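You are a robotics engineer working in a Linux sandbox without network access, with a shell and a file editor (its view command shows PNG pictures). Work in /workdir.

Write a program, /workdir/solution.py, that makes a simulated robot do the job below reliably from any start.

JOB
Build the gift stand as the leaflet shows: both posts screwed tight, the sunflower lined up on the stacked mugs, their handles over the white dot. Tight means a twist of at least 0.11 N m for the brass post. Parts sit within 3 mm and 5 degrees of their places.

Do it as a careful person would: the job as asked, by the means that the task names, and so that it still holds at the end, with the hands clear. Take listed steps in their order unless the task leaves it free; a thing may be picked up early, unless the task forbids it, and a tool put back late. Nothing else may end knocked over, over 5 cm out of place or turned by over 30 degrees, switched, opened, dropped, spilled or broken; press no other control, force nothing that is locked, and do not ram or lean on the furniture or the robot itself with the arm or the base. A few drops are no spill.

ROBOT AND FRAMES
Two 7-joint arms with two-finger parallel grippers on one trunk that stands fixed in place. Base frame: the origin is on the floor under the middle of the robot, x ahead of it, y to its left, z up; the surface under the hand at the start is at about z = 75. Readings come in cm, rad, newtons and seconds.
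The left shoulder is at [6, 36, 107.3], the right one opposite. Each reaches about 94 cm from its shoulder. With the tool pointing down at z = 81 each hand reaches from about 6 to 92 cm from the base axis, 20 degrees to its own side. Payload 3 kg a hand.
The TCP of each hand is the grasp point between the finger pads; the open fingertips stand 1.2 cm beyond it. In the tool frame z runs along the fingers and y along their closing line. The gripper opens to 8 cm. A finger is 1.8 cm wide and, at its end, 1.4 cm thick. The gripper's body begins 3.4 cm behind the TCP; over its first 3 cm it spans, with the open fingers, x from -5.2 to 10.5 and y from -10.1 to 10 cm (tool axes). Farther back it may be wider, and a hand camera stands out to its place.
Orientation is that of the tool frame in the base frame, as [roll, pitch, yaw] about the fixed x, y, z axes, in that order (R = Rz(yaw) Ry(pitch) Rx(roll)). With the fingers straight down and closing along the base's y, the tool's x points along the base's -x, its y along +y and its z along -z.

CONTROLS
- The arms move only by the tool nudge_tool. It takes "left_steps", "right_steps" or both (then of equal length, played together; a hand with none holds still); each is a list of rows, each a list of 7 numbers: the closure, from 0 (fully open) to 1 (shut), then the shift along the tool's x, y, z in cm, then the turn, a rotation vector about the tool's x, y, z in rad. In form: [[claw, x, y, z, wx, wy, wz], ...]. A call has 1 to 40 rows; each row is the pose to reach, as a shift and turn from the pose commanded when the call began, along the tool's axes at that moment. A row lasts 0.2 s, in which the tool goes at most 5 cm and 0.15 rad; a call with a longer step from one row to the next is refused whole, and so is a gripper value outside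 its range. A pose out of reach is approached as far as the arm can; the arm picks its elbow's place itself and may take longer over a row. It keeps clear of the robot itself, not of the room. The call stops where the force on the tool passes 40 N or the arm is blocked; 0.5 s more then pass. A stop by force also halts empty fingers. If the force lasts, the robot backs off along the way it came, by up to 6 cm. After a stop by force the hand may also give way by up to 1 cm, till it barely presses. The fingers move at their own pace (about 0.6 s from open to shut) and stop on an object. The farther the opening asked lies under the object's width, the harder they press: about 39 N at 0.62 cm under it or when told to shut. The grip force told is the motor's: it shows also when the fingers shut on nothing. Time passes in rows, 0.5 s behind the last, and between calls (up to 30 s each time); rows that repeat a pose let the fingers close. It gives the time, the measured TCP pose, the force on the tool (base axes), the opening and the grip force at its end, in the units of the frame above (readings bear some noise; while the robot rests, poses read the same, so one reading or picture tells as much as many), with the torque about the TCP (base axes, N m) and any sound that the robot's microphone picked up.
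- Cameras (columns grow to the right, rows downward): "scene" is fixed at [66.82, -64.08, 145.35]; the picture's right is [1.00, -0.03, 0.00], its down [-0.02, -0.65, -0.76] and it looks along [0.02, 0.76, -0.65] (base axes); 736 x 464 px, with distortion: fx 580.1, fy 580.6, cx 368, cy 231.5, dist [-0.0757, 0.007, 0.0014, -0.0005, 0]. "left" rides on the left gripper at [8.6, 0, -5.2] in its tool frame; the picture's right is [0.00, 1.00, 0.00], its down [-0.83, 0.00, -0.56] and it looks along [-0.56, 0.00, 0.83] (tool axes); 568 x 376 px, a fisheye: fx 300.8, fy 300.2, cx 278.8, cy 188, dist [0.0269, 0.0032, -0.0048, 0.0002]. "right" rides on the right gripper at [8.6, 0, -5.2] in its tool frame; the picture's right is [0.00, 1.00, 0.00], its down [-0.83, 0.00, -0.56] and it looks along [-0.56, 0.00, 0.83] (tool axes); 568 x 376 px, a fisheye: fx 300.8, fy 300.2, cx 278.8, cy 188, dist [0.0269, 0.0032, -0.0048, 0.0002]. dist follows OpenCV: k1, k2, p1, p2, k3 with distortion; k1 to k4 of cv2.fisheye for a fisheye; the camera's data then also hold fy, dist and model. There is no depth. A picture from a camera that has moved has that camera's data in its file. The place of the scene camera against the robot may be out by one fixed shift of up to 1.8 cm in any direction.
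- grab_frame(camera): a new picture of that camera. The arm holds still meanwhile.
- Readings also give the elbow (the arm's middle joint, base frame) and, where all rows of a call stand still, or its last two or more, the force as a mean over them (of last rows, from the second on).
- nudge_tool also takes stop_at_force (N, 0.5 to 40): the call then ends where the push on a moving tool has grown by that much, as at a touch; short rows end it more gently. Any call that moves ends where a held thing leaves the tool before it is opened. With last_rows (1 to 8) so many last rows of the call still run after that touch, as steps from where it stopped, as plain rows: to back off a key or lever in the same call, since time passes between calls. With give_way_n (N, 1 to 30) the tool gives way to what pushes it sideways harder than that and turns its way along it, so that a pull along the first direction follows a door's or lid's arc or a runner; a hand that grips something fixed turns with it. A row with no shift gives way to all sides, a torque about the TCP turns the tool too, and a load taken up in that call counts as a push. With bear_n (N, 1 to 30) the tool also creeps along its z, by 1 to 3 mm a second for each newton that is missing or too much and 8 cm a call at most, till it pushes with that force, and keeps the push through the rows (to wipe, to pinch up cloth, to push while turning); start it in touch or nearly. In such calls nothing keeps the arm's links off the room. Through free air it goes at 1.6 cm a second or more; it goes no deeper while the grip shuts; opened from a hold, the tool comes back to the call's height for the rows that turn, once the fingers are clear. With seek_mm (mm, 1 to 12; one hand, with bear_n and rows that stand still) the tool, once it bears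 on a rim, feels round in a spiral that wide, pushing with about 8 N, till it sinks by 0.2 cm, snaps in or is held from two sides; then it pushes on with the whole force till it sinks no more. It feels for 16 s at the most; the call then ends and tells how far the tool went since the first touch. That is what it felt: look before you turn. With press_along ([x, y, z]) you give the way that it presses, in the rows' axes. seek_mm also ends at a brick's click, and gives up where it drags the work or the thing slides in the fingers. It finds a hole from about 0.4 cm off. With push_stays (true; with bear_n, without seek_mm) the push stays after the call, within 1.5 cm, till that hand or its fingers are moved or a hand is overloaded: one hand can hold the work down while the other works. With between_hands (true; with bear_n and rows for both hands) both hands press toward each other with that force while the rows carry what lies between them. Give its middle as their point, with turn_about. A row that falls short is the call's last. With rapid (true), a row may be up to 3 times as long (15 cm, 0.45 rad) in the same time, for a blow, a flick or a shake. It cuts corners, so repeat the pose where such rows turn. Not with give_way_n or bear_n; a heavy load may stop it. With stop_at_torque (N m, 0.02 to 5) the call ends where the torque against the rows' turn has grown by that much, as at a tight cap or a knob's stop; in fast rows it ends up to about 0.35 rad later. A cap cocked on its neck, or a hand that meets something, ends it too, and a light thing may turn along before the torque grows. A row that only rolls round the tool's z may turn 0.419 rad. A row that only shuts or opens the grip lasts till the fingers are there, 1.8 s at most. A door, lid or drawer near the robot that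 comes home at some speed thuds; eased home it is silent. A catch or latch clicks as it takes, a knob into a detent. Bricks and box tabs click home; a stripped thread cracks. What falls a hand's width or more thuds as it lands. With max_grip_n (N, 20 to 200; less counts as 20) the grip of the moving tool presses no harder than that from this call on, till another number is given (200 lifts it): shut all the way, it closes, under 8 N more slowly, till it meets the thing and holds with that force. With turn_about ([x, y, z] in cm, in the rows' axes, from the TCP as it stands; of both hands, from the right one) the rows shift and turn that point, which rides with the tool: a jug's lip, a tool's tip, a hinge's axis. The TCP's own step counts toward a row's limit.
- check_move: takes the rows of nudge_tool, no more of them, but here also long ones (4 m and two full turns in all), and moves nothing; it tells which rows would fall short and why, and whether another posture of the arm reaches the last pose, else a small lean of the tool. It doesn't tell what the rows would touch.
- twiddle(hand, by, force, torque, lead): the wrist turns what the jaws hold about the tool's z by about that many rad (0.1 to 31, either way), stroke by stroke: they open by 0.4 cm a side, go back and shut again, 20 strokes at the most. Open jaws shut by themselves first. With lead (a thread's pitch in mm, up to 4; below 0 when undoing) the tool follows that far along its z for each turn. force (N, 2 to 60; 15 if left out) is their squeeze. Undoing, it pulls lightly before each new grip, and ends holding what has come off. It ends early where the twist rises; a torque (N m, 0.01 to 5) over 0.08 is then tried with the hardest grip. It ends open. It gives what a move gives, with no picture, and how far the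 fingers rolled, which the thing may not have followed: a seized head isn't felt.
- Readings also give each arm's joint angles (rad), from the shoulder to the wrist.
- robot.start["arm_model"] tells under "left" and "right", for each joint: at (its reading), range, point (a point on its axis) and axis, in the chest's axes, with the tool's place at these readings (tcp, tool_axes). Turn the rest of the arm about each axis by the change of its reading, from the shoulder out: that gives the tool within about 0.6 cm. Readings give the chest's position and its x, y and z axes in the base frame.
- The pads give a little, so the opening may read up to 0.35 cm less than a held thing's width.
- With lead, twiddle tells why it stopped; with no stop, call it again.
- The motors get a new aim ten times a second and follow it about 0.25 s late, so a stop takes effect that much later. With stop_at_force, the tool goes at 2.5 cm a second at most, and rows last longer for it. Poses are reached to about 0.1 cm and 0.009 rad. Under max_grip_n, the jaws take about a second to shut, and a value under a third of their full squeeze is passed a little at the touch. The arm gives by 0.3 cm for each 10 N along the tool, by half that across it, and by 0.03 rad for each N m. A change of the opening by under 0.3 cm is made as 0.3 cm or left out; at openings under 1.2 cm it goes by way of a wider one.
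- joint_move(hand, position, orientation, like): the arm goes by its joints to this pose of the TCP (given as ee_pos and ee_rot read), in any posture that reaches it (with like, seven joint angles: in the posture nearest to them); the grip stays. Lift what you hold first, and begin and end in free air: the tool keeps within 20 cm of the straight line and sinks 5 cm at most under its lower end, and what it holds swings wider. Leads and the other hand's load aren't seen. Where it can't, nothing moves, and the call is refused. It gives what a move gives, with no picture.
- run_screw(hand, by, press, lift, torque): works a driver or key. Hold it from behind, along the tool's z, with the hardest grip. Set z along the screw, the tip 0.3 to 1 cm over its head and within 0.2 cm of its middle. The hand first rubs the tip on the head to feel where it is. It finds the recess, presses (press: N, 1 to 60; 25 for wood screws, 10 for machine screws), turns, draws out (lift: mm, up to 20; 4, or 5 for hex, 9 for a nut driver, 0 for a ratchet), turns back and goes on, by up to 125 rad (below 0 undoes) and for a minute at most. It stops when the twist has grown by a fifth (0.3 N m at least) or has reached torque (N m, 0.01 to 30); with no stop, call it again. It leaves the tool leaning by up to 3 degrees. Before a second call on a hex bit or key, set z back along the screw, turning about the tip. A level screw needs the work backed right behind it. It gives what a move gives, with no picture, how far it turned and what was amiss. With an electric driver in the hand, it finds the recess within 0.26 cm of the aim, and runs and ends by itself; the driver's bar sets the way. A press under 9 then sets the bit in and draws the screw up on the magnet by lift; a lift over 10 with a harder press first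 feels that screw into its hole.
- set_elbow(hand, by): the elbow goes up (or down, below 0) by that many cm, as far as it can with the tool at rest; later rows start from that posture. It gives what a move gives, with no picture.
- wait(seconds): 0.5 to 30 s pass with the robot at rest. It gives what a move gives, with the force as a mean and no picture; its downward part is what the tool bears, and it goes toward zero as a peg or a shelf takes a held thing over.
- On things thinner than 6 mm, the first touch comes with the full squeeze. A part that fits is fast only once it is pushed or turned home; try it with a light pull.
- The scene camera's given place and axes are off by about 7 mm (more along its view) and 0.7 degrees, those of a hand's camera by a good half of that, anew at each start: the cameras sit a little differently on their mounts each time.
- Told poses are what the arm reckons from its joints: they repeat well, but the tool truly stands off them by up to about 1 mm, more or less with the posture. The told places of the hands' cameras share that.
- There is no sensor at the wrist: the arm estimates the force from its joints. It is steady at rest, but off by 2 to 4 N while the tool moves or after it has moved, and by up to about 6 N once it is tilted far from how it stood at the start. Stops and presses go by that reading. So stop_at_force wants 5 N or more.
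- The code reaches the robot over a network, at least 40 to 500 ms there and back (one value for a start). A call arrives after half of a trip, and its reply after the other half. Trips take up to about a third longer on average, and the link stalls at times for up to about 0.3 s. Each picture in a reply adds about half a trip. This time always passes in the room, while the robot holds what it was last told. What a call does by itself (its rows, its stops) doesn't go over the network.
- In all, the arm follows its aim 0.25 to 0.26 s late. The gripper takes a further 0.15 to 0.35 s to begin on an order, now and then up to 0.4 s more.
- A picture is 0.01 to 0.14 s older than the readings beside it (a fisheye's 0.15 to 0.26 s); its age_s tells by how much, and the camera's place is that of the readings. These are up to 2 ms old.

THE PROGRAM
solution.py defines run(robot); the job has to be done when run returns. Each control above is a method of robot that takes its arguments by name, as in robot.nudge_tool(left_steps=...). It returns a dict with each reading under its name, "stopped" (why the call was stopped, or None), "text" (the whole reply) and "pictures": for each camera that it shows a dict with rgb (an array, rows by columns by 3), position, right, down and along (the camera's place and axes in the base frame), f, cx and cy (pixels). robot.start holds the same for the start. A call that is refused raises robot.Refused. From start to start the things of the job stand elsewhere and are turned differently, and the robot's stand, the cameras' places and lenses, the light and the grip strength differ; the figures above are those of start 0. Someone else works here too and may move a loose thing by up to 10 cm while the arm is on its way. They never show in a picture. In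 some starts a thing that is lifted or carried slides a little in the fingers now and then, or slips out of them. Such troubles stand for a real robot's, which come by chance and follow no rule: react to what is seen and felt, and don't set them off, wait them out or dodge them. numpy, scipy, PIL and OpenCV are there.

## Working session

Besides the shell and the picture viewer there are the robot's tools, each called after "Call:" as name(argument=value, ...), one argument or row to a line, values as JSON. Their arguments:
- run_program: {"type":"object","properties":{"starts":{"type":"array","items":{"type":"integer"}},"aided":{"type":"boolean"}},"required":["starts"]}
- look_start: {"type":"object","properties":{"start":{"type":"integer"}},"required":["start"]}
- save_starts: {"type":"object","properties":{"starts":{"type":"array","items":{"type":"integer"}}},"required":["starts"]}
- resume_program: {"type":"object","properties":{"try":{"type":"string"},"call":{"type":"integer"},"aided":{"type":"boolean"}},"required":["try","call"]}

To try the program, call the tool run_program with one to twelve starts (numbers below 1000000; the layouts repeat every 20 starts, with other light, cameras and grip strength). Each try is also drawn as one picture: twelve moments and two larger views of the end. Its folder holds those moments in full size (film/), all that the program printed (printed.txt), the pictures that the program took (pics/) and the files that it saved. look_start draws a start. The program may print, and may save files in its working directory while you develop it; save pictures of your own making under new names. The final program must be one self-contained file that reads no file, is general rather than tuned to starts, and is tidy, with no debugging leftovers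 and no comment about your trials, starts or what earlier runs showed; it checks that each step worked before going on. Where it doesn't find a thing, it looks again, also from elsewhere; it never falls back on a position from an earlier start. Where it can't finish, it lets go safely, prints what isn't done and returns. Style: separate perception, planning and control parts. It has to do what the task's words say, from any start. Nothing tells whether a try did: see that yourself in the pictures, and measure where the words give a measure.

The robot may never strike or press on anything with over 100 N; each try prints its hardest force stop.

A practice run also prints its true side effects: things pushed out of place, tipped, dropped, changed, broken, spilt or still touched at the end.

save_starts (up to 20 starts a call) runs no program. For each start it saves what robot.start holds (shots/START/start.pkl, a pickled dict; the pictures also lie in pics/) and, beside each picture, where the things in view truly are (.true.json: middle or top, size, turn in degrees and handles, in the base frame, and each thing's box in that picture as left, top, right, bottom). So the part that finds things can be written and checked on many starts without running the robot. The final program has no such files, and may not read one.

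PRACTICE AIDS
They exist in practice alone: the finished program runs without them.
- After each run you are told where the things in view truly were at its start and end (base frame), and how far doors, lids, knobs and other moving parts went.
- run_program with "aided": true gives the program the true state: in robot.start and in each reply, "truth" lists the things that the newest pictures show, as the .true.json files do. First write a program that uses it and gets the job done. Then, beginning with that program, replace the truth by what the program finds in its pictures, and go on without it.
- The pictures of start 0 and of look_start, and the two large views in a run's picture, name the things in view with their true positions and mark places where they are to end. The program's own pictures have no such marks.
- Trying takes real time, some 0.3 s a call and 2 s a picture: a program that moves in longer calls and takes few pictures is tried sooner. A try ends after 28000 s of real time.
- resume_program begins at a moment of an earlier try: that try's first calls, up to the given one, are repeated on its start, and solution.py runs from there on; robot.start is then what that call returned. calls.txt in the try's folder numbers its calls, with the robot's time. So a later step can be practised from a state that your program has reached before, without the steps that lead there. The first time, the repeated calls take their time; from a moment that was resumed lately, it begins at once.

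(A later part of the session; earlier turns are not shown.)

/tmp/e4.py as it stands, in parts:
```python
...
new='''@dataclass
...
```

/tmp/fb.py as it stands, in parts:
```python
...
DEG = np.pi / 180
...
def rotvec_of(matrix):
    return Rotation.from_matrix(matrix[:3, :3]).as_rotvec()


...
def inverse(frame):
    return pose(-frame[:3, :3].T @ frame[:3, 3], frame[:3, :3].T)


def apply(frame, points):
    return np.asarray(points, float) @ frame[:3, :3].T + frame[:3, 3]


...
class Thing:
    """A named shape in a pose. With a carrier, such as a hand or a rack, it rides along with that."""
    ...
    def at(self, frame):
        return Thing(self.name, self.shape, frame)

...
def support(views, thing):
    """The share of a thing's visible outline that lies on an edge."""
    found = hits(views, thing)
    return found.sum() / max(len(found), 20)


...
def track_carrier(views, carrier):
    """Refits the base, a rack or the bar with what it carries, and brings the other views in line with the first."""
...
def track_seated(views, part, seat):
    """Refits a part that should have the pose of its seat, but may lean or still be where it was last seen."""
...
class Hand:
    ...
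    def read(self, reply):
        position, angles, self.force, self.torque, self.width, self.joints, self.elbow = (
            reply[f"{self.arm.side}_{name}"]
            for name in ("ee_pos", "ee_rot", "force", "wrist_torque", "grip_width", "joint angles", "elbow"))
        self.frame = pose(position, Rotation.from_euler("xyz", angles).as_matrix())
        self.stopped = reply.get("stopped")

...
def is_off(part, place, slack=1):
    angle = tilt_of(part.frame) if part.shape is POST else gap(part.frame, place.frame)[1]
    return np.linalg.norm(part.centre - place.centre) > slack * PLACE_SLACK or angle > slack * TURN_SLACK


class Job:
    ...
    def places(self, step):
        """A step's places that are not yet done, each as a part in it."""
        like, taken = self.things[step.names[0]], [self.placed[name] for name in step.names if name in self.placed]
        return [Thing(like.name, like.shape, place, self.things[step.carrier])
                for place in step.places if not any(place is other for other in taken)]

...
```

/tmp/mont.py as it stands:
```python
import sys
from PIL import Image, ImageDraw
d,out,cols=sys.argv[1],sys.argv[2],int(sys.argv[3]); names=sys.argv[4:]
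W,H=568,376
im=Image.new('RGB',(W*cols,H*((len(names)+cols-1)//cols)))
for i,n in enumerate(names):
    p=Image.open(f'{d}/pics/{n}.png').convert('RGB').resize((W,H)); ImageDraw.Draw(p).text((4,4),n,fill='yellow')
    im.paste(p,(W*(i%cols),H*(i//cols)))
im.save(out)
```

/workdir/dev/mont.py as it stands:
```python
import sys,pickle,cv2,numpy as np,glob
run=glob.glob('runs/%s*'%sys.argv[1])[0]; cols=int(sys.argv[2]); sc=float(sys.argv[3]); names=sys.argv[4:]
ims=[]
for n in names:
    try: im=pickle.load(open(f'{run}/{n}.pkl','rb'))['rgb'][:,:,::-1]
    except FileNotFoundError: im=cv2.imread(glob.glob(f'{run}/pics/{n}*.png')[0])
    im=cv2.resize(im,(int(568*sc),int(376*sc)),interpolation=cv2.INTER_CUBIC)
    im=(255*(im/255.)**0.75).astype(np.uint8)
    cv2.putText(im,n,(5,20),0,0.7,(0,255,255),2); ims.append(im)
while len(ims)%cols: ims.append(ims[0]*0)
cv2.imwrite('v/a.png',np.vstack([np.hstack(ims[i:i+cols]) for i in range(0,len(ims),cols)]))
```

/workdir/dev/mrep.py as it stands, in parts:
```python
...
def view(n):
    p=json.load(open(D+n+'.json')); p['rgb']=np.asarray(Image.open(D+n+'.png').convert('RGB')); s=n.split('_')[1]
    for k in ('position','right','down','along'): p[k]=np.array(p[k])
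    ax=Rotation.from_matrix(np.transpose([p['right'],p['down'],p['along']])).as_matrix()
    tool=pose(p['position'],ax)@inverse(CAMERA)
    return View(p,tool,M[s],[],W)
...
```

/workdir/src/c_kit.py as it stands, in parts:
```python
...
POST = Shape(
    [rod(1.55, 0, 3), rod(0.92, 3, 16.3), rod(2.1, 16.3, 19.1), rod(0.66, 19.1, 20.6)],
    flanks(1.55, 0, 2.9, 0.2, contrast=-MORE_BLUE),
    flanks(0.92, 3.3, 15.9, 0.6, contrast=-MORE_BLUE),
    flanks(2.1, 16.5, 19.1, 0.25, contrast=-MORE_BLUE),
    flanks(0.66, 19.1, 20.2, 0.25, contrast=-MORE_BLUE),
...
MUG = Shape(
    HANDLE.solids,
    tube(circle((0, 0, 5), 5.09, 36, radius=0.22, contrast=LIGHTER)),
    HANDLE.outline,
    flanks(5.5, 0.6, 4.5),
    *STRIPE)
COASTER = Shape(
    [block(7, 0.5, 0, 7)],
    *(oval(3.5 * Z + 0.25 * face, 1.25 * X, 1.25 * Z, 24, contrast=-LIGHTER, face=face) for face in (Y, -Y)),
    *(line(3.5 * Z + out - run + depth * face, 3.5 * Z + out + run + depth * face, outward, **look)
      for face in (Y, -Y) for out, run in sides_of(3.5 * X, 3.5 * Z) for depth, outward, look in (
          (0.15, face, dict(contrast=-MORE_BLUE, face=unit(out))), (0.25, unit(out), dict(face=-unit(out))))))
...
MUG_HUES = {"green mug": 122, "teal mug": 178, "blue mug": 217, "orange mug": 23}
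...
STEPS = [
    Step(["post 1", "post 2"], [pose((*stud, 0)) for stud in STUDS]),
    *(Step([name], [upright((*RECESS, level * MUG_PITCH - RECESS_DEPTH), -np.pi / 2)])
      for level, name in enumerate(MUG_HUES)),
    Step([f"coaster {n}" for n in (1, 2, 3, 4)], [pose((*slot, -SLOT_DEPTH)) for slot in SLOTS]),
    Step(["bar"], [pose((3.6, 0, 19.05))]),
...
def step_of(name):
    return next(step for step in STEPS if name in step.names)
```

View /workdir/runs/039_start167/film.png

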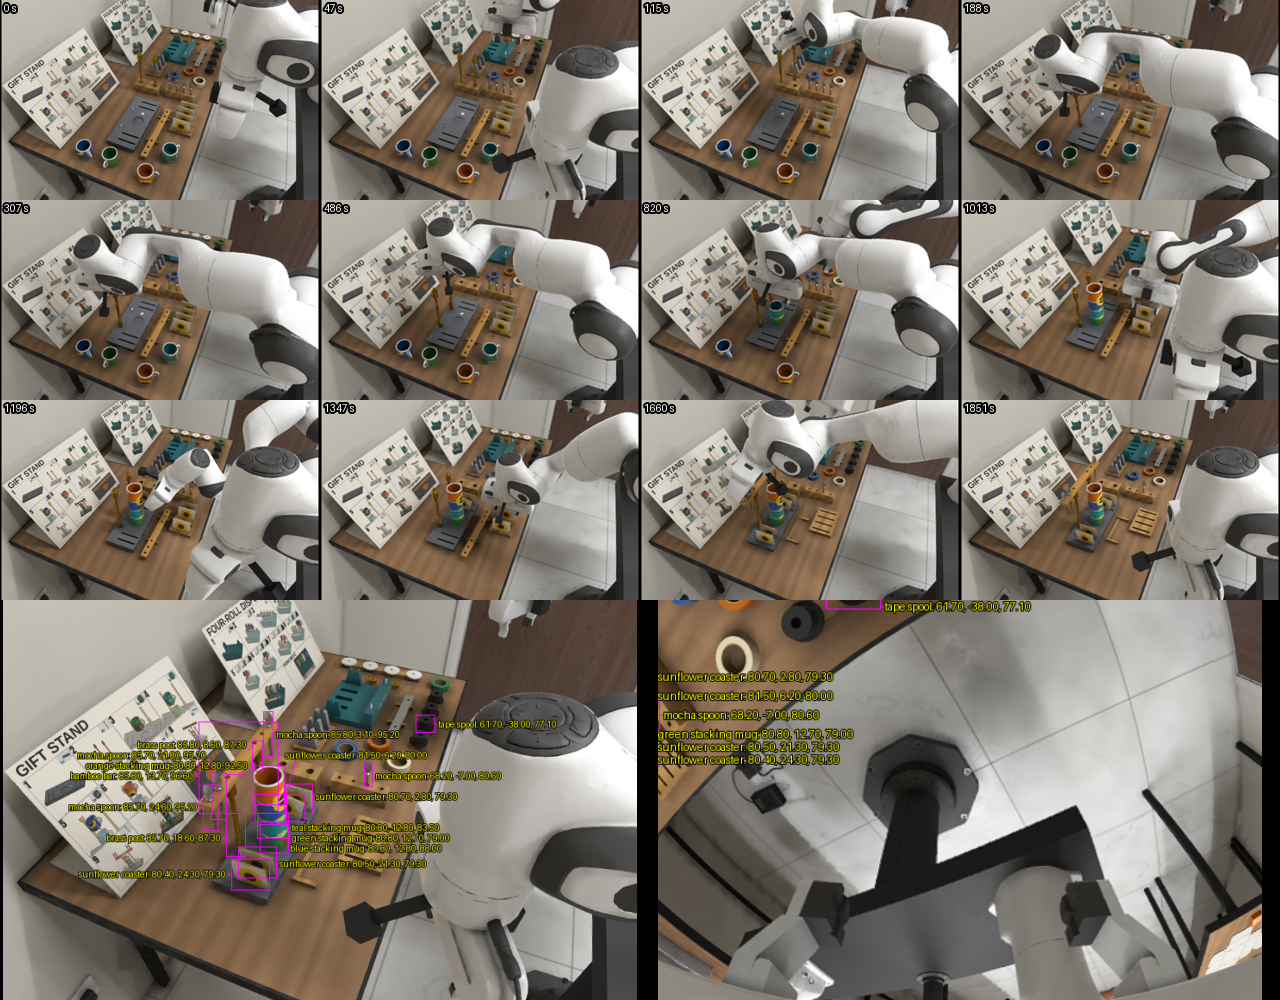

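```bash
cd /workdir; ./py /tmp/mont.py runs/039_start167 /tmp/m1.png 3 554_right 564_right 566_left 574_right 576_left 584_right 590_right 599_right 605_right 611_right 620_right 626_right; ./py /tmp/mont.py runs/039_start167 /tmp/m2.png 3 636_right 638_left 645_right 647_left 725_right 753_right 789_right 817_right 843_right 847_right 851_right 855_right; ./py - <<'E'
from PIL import Image, ImageDraw
items=[('175','897_right'),('175','925_right'),('175','934_right'),('176','861_right'),('176','890_right'),('176','898_right'),('169','768_right'),('169','776_right'),('171','996_right')]
im=Image.new('RGB',(568*3,376*3))
for i,(s,n) in enumerate(items):
    p=Image.open(f'/workdir/runs/039_start{s}/pics/{n}.png').convert('RGB'); ImageDraw.Draw(p).text((4,4),s+' '+n,fill='yellow'); im.paste(p,(568*(i%3),376*(i//3)))
im.save('/tmp/m3.png')
E
```

```text
(no output)
```

View /tmp/m1.png

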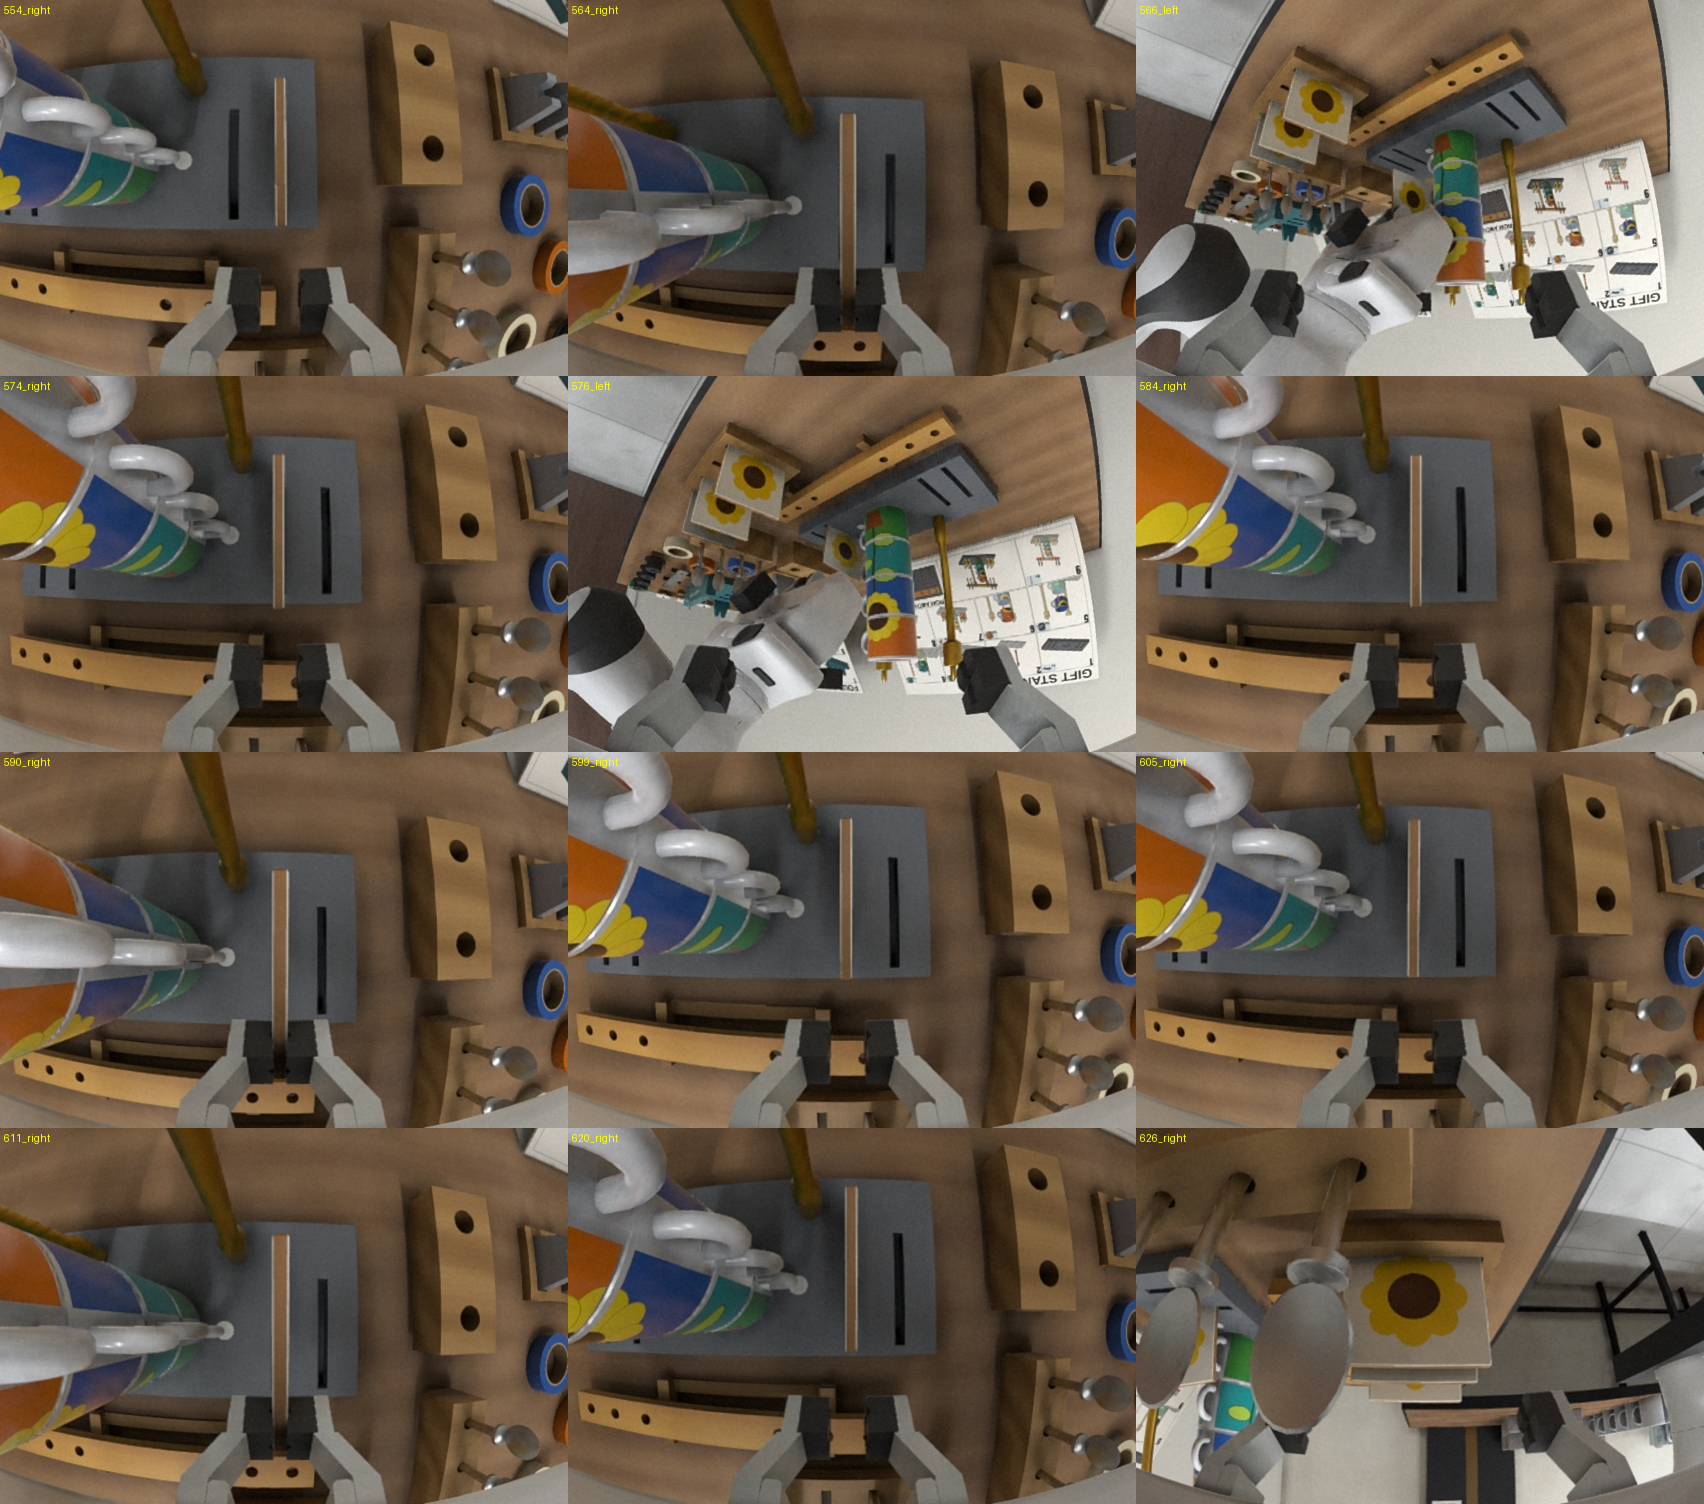

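View /tmp/m2.png

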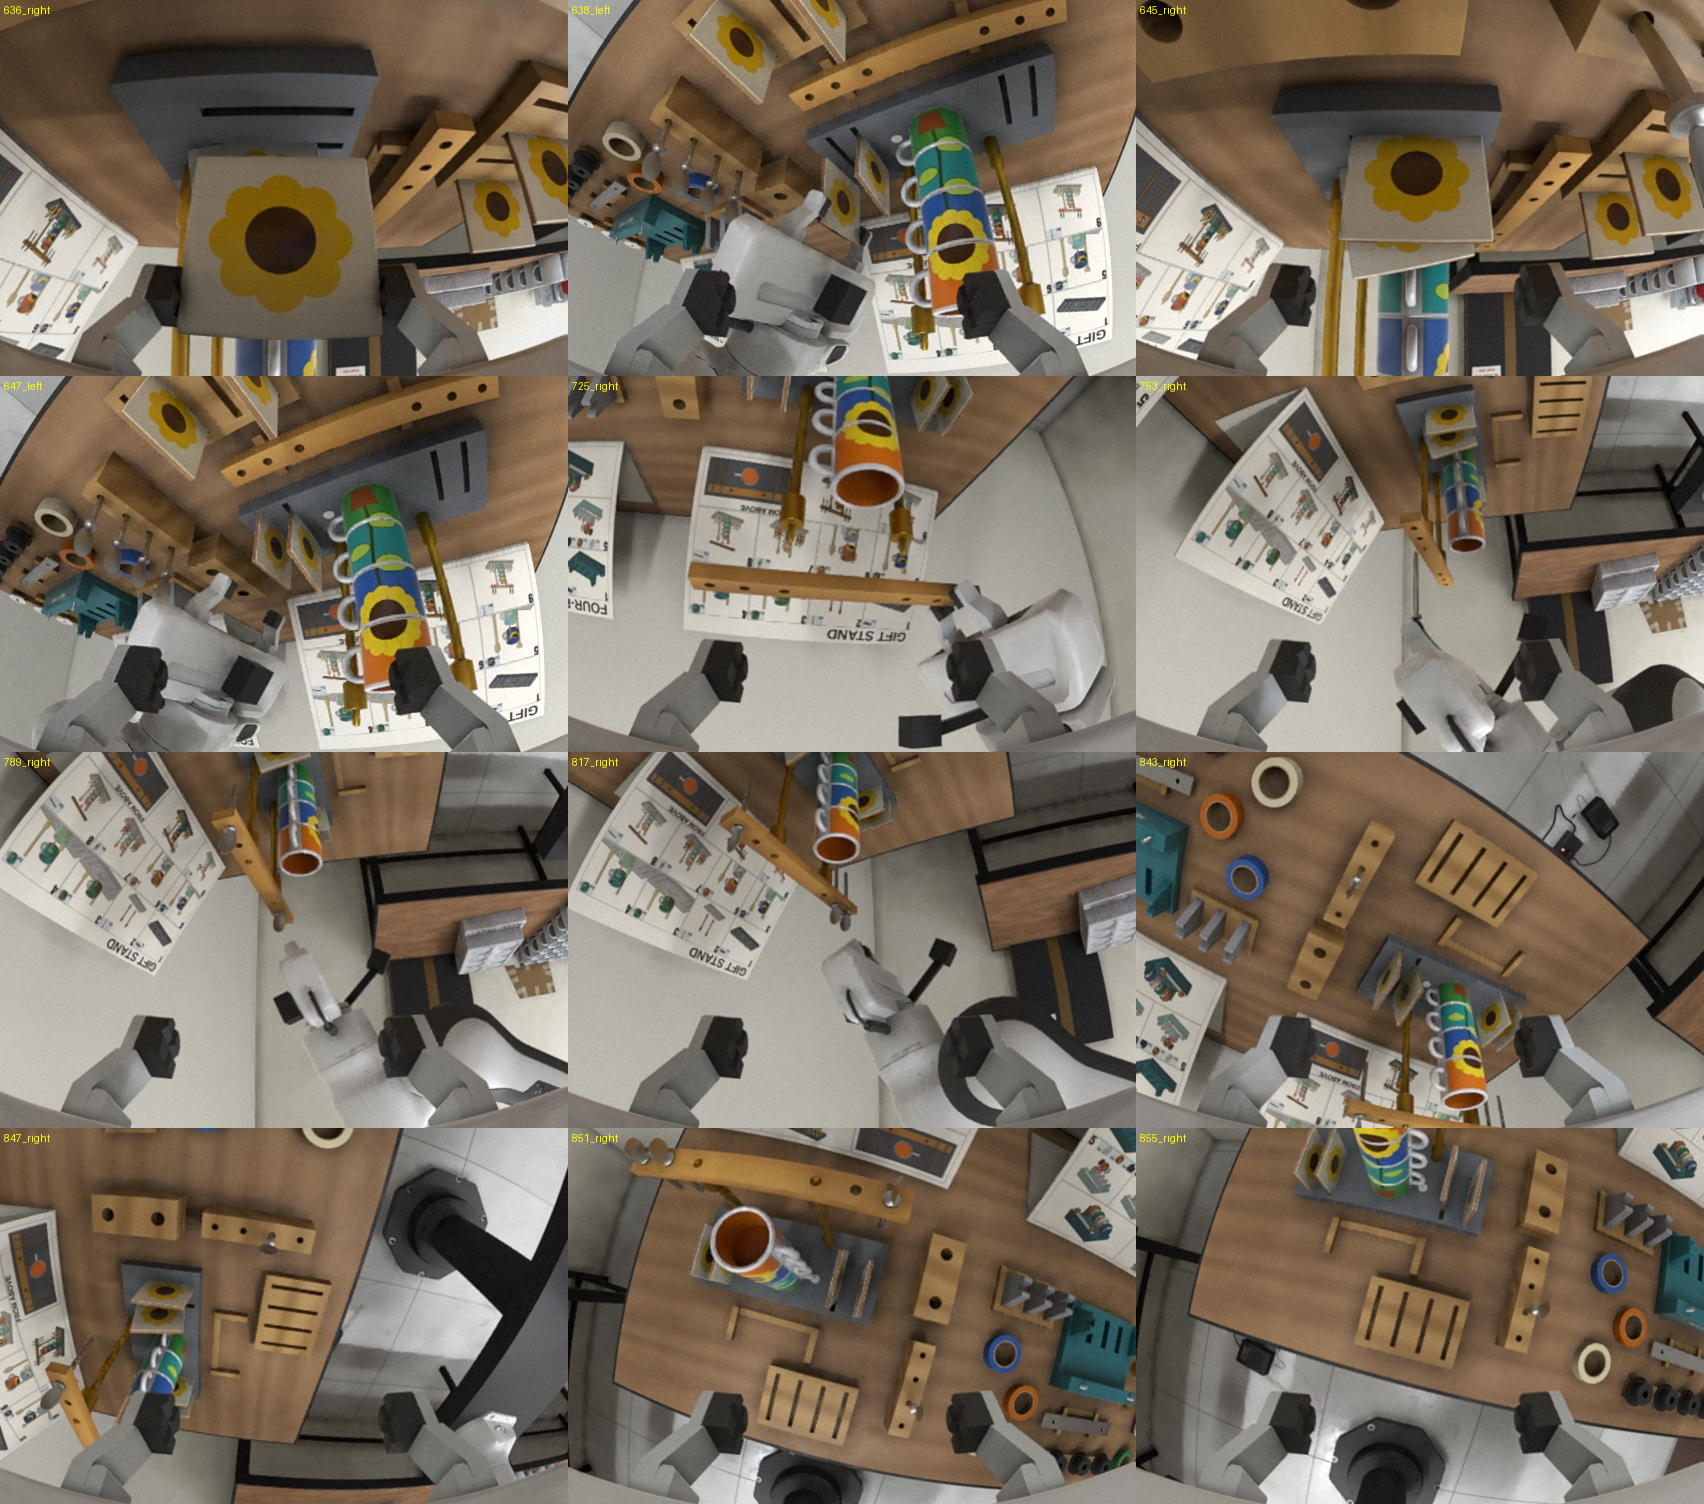

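View /tmp/m3.png

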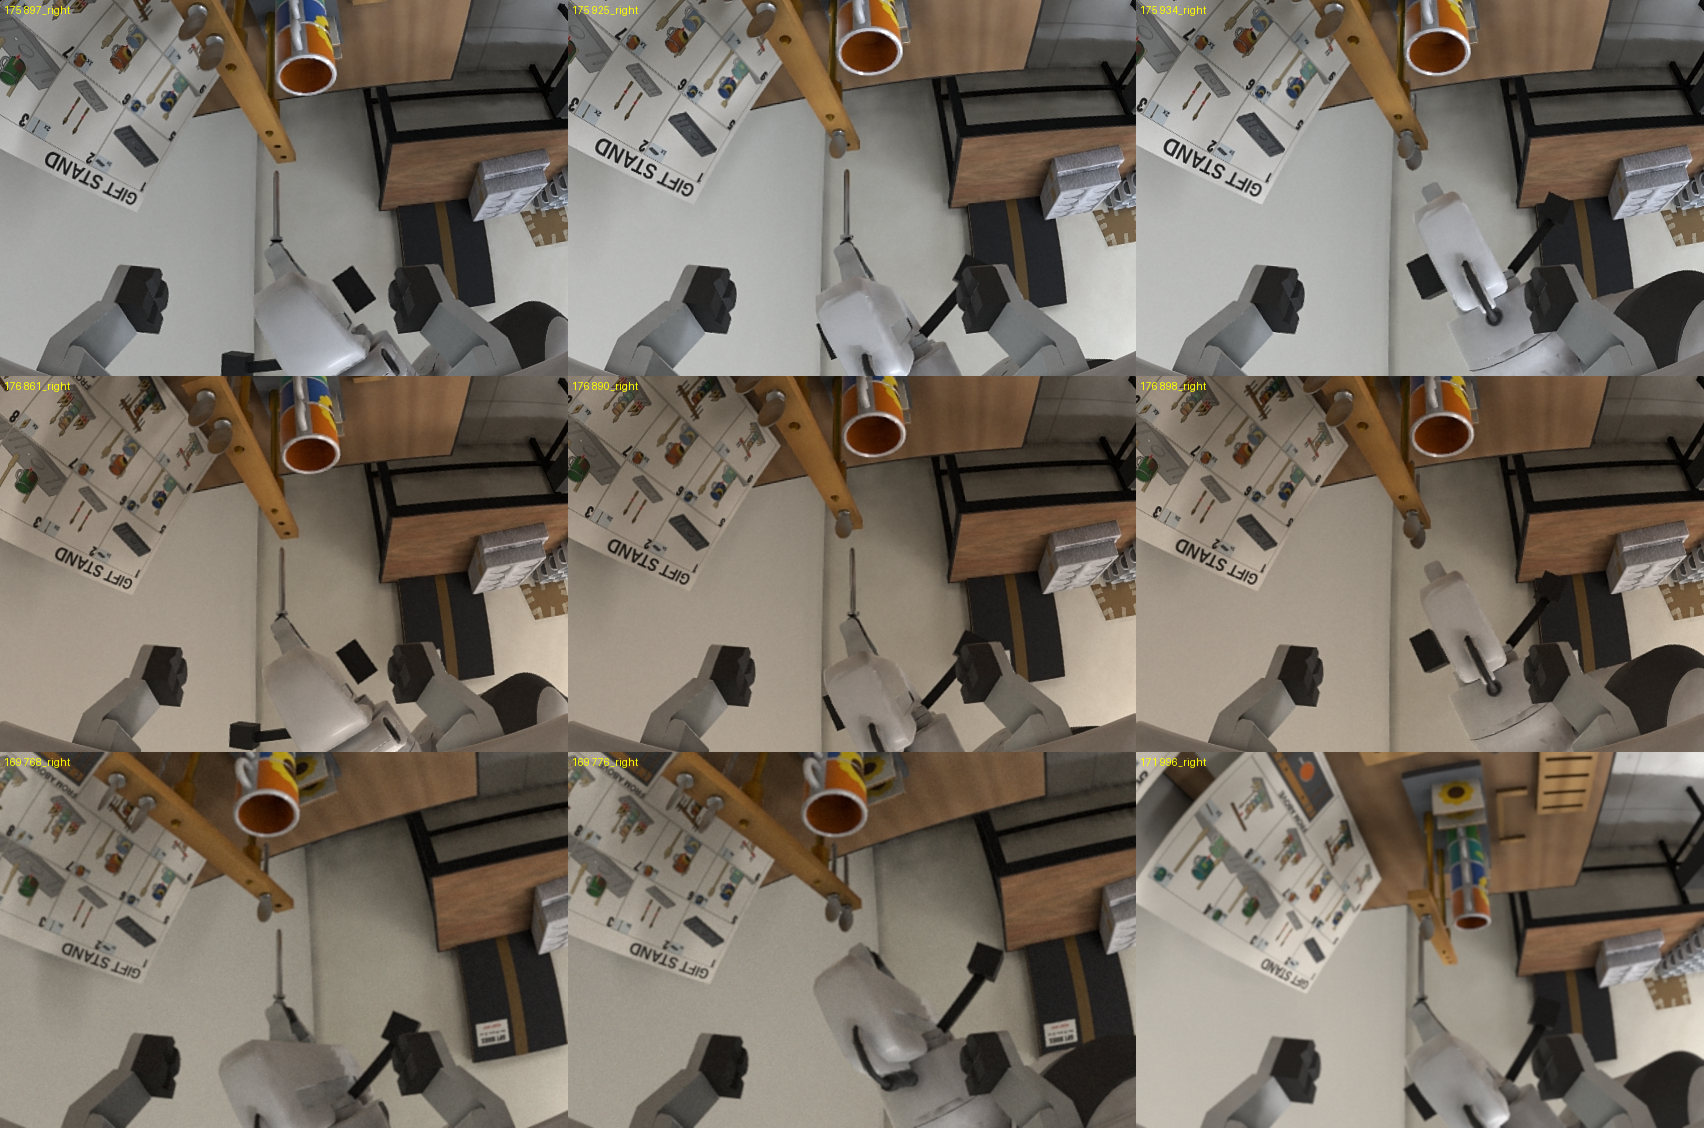

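```bash
cd /workdir; cat > dev/crep.py <<'E'
exec(open('/workdir/dev/mrep.py').read().split("for g in sys.argv[2:]:")[0])
for lv,name in enumerate(MUG_HUES): W[name]=Thing(name,MUG,step_of(name).places[0],base)
for n,p in zip(STEPS[0].names,STEPS[0].places): W[n]=Thing(n,POST,p,base)
for g in sys.argv[2:]:
    k,*ns=g.split(':'); V=[view(next(n for n in names if n.startswith(x+'_'))) for x in ns]
    for n in [n for n in W if 'coaster' in n]: del W[n]
    for c in k: W['coaster '+c]=Thing('coaster '+c,COASTER,step_of('coaster 1').places[int(c)],base)
    s=track_carrier(V,base); out=[]
    for c in k:
        m=W['coaster '+c]; e=m.frame; b=track_seated(V,m,e); d=inverse(e)@m.frame
        out.append('%s %.2f sup %.2f d%s r%s off=%s'%(c,b,support(V,m),(apply(inverse(e),m.centre)-COASTER.centre).round(2),(rotvec_of(d)/DEG).round(1),is_off(m,m.at(e))))
    print(g,'%.2f'%s,out)
E
(./py dev/crep.py 039_start167 3:544:546 3:554 1:574:576 1:584 1:599 1:620 1:636:638 13:645:647 &  timeout 250 ./py dev/fake.py -v 7 | tr ';' '\n' | grep -v "W(" ; wait); for s in 175 176; do ls runs/039_start$s/pics/*.png | xargs -n1 basename | tail -75 | head -45| tr '\n' ' '; echo; done; sed -n 330,495p src/g_plan.py
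```

```text
['012_left', '018_left', '023_left', '028_left', '035_right', '040_right', '045_right', '050_right']
[81.87 13.48 76.85] -0.13005524200150584
3:544:546 0.66 ['3 0.75 sup 0.79 d[0.05 0.24 0.02] r[-4.9  0.1 -0.1] off=True']
3:554 0.65 ['3 0.82 sup 1.00 d[0.   0.27 0.01] r[-5.1  0.   0.1] off=True']
1:574:576 0.74 ['1 0.50 sup 0.50 d[-0.03  0.18  0.36] r[-3.6 -0.   0.2] off=True']
1:584 0.75 ['1 0.79 sup 0.94 d[0.   0.19 0.02] r[-3.2  0.   0. ] off=False']
1:599 0.69 ['1 0.82 sup 1.00 d[-0.    0.12  0.02] r[-2.5 -0.  -0.1] off=False']
1:620 0.67 ['1 0.75 sup 0.88 d[-0.    0.14  0.02] r[-2.6 -0.  -0.2] off=False']
1:636:638 0.58 ['1 0.22 sup 0.18 d[-0.06  0.42 -0.07] r[-7.  -0.1 -0.1] off=True']
13:645:647 0.59 ['1 0.31 sup 0.27 d[ 0.05  0.37 -0.07] r[-6.6  0.  -0.2] off=True', '3 0.72 sup 0.75 d[-0.03 -0.22  0.09] r[ 2.8  0.1 -0. ] off=False']
7 cpu 64 sim 1192 post 1[l az-30 p30U 2.2 > l az15 p30U 2.2]
 post 2[r az-15 p45U 2.1 > r az15 p45U 1.8]
 green[l az-91 p0D 2.1 > l az90 p0D 2.1]
 teal[l az-72 p42U 2.4 > l az-40 p42U 2.1]
 blue STAGE@[79. 34. 45.][l az7 p30U 2.3 > l az-105 p30U 2.4]
 blue[l az-135 p0D 2.1 > l az90 p0D 2.1]
 orange[l az-171 p15U 2.3 > l az-100 p15U 2.3]
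 coaster 3[r az90 p30D 1.6 > ~r az90 p32D 1.8]
 coaster 4[r az0 p35U 2.3 > ~r az-2 p35U 2.0]
 coaster 2[l az-90 p10D 2.5 > ~l az-90 p12D 2.5]
 coaster 1[l az-90 p20D 2.4 > ~l az-90 p22D 2.4]
 bar[l az-91 p30U 2.2 > ~l az-80 p31U 1.8]
 spoon 3[l az0 p35D 2.1 > l az0 p35D 2.4]
 spoon 2[l az0 p35D 2.1 > l az0 p35D 1.3]
 spoon 1[l az0 p15D 2.4 > l az0 p15D 2.4]
 spoon 4[l az0 p25D 2.5 > l az0 p25D 1.4]
542_left.png 544_right.png 551_left.png 553_right.png 559_right.png 571_right.png 573_left.png 580_right.png 582_left.png 588_left.png 601_left.png 605_left.png 609_left.png 613_left.png 620_right.png 624_right.png 628_right.png 632_right.png 635_scene.png 640_left.png 644_left.png 648_left.png 652_left.png 660_right.png 664_right.png 668_right.png 672_right.png 675_scene.png 679_left.png 684_left.png 688_left.png 692_left.png 696_left.png 703_right.png 708_right.png 712_right.png 716_right.png 724_scene.png 728_left.png 739_left.png 741_right.png 749_left.png 751_right.png 758_left.png 768_left.png 
453_right.png 467_left.png 481_left.png 483_right.png 491_left.png 493_right.png 499_left.png 501_right.png 511_left.png 522_left.png 526_left.png 530_left.png 534_left.png 541_right.png 545_right.png 549_right.png 553_right.png 556_scene.png 560_left.png 573_left.png 575_right.png 581_left.png 583_right.png 592_left.png 603_left.png 605_right.png 612_left.png 614_right.png 620_right.png 632_right.png 634_left.png 641_right.png 643_left.png 649_left.png 660_left.png 662_right.png 670_left.png 672_right.png 679_left.png 689_left.png 691_right.png 698_left.png 700_right.png 708_right.png 721_right.png 


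def stroke_of(site):
    """The accesses along the best clockwise arc, a multiple of 30 degrees long, on which an arm can turn a post."""
    arcs = [(0, [])]
    for (arm, one), scores in site.scores.items():
        rolls = arm.posture(site.frames @ one.tool).roll
        ways = [site.examine(arm, one, index) if score > HOPELESS else None for index, score in enumerate(scores)]
        for start, count in itertools.product(range(len(ways)), (3, 5, 7)):
            indices = start - np.arange(count)
            arc, haste = [ways[index] for index in indices], np.abs(np.diff(rolls[indices])).max()
            if all(arc) and haste < 0.65:
                arcs.append((min(way.score for way in arc) + 0.3 * count - haste, arc))
    return best_first(arcs)[0][1]


# ======================================================================================
# Planning: getting at a part that has fallen over or is hemmed in, and passing it to the other hand
# ======================================================================================

# Where along a part that lies the fingertips may hold it, how far under its middle they stop, and the widths.
LOW_HOLDS = {POST: ((11.2, 9.7, 12.7, 8.2, 14.2), (0.55, 0.15), (0.92, 2.2, 2.2)),
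             SPOON: ((4.2, 3.0, 5.4, 1.8), (0.15,), (0.57, 1.6, 1.6)),
             COASTER: ((3.5, 2.4, 4.6, 1.3, 5.7), (-0.1,), (7.0, 8.0, 8.0))}
MEETING_SPOTS = [(-18, y, 21) for y in (-10, -2, 6)]

# The points within a part that lies over which it may be pressed and dragged, how far under its top they are,
# and how far aside of them the fingertips' middle may be.
DRAG_HOLDS = {BAR: ([(0, y, 0.6) for y in range(-10, 11, 2)], 0.6, [0]),
              POST: (np.outer((4.5, 7, 10, 13), Z), 0.46, [0]),
              SPOON: (np.outer((1.5, 3.0, 5.6, 9.1), Z), 0.29, [0, -0.6, 0.6]),
              COASTER: (np.outer((2, 3.5, 5), Z), 0.25, [0])}


def has_fallen(part):
    return part.shape in LOW_HOLDS and tilt_of(part.frame) > 0.3


def low_grasps(part):
    """Grasps from above for a part that lies, upright or leaning along it."""
    heights, depths, widths = LOW_HOLDS[part.shape]
    for turn in COASTER_TURNS[:2] if part.shape is COASTER else [pose()]:
        x, y, _ = -(part.frame @ turn)[2, :3]
        down = np.arctan2(y, 0 if part.shape is COASTER else x)
        for height, depth, lean, camera_up in itertools.product(heights, depths, range(-45, 46, 15), (False, True)):
            tips = (FINGER_TIP - PAD_MIDDLE) * np.cos(lean * DEG) + 0.9 * abs(np.sin(lean * DEG))
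            merit = 0.3 + 0.5 * (depth - depths[0]) - 0.1 * abs(height - heights[0]) - 0.012 * abs(lean)
            one = grasp(height * Z + (depth - tips) * heading(down), down / DEG, 90 + lean, camera_up, widths, merit)
            yield replace(one, tool=turn @ one.tool, low=True)


def source_of(room, part, doubted=()):
    """The site from which a part is to be taken."""
    if has_fallen(part):
        return Site(room, part, grasps=list(low_grasps(part)), symmetries=[pose()], doubted=doubted)
    return Site(room, part, doubted=doubted)


def comfort(arm, tools):
    """How well an arm holds its hand in each of some poses: with ease, and pointing rather down."""
    ease, lean = arm.posture(tools).ease, np.arccos(np.clip(-tools[:, 2, 2], -1, 1))
    return np.where(ease > 0.3, np.sqrt(np.abs(ease)) - 0.5 * lean ** 2, HOPELESS)


def offers(arm, centre):
    """Tool poses in free air in which an arm holds something out toward the other one."""
    choices = itertools.product(MEETING_SPOTS, range(-75, 76, 25), (15, 30, 45, 60, 75), range(0, 360, 30))
    tools = np.array([pose(centre + spot, tool_axes((azimuth - 90 * arm.sign) * DEG, lean * DEG) @ rot(Z * roll * DEG))
                      for spot, azimuth, lean, roll in choices])
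    return tools[comfort(arm, tools) > HOPELESS]


def meetings(room, centre, arm, part, held, targets):
    """Yields, as (tool pose, transfer), the ways for an arm to pass a part on to one of some targets, the best first.

    held is the arm's grasp, and the transfer is the other arm's.
    """
    def giving(tool):
        """The arm as it lets go, and lastly its hand once that has drawn back."""
        return padded([*arm.parts(tool, held.release), arm.parts(tool @ pose(-STAND_OFF * Z), held.release)[0]])

    taker, = (other for other in ARMS if other is not arm)
    tools = offers(arm, centre)
    load, giver = part.at(inverse(held.tool)), surface_of(giving(held.tool)[::3])
    frames, merits = tools @ load.local, comfort(arm, tools)

    @lru_cache(None)
    def options_for(one):
        found = []
        for alike in LIKE_POSES[part.shape]:
            hands = [Thing("hand", hand_shape(one.opening), alike @ one.tool @ pose(-back * Z)) for back in (0, 2, 5)]
            if (apart := min(separation(hand, giver, 1.0) for hand in hands)) > LEAST_CLEARANCE:
                scores = merits + apart + np.min([comfort(taker, frames @ hand.frame) for hand in hands[::2]], 0)
                scores -= 0.7 * np.linalg.norm(frames[:, :2, 2], axis=1) * (part.shape is POST)
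                found += [(scores[index], index, alike) for index in np.argsort(-scores)[:4]]
        return found

    options = [(score + put.score, index, alike, put) for target in targets for put in target.leading(6, [taker])
               for score, index, alike in options_for(put.grasp) if score > -3]
    for score, index, alike, put in best_first(options)[:30]:
        if np.all(room.margins(arm, tools[index], FULL_OPENING, load) > (1.9, 6)):
            site = Site(room.including(giving(tools[index])), part.at(frames[index]),
                        grasps=[put.grasp], symmetries=[alike], lift=0.1)
            if pick := site.access((taker, put.grasp)):
                yield tools[index], Transfer(pick, put, score)


def rescue_of(source, centre, targets):
    """The best access, if any, to a part that lies, from which it can be passed on to one of some targets."""
    ways = []
    for arm in ARMS:
        picks = sorted(source.leading(12, [arm]), key=lambda pick: -pick.score)
        passed = ((pick, way) for pick in picks
                  for _, way in meetings(source.room, centre, arm, source.part, pick.grasp, targets))
        ways += [(2 * pick.score + way.score, pick) for pick, way in itertools.islice(passed, 1)]
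    return next((pick for _, pick in best_first(ways)), None)


@dataclass
class Drag:
    """Shut fingertips bear on a part at this tool pose, and draw it along by the shift."""
    arm: Arm
    tool: np.ndarray
    shift: np.ndarray


def presses(room, part, shift):
    """Yields the drags that shift a part, as (score, drag). A spoon is best pushed by its collar, the rest pulled."""
    holds, height, asides = DRAG_HOLDS[part.shape]
    length = part.frame[:3, 1 if part.shape is BAR else 2]
    azimuths = np.arctan2(length[1], length[0]) + np.pi / 2 * np.arange(1, 5, 2 if part.shape is BAR else 1)
    choices = itertools.product(ARMS, azimuths, apply(part.frame, holds), asides, range(-20, 21, 5))
    for arm, azimuth, point, aside, lean in choices:
        axes = tool_axes(azimuth, lean * DEG)
        tool = pose(point + height * Z + aside * np.cross(Z, length) - FINGER_TIP * axes[:, 2], axes)
        path = [shifted(tool, share * shift) for share in np.linspace(0, 1, 7)]
        path += [shifted(end, rise * Z) for end in (path[0], path[-1]) for rise in (2, STAND_OFF)]
        if arm.posture(np.array(path)).ease.min() > 0.3 and room.clearance(arm, tool, 0.0) > LEAST_CLEARANCE:
            least = min(room.clearance(arm, there, 0.0) for there in path)
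            lead = np.dot(point - part.centre, unit(shift)) * (-0.1 if part.shape is SPOON else 0.03)
            if least > LEAST_CLEARANCE:
                yield min(least, 1.0) + lead - 0.015 * abs(lean) - 0.5 * abs(aside), Drag(arm, tool, shift)


def drag_of(room, part, area):
    """The shortest drag, if there is one, that draws a hemmed-in part that lies level to where it is well grasped."""
    if part.centre[2] > room.table + OVERHANG:
        return None
    if part.shape is BAR:
        shifts = lattice((0, 12), 1.0, X, part.frame[:3, 1])
    else:
        shifts = lattice(12, 1.0) if has_fallen(part) and abs(part.frame[2, 2]) < 0.2 else []
    snug = min(separation(part, room.points), 0) - 0.1

    def is_free(shift):
        return depth_in(area, [part.centre + shift]) > 3 and all(
            separation(part.at(shifted(part.frame, share * shift)), room.points) > snug for share in (1, 0.7, 0.35))

    for shift in itertools.islice(filter(is_free, sorted(shifts, key=np.linalg.norm)[1:]), 100):
        if source_of(room, part.at(shifted(part.frame, shift))).best() > 1.5:
            for _, drag in best_first(presses(room, part, shift)):
                return drag


# ======================================================================================
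# Planning: where to look from
```

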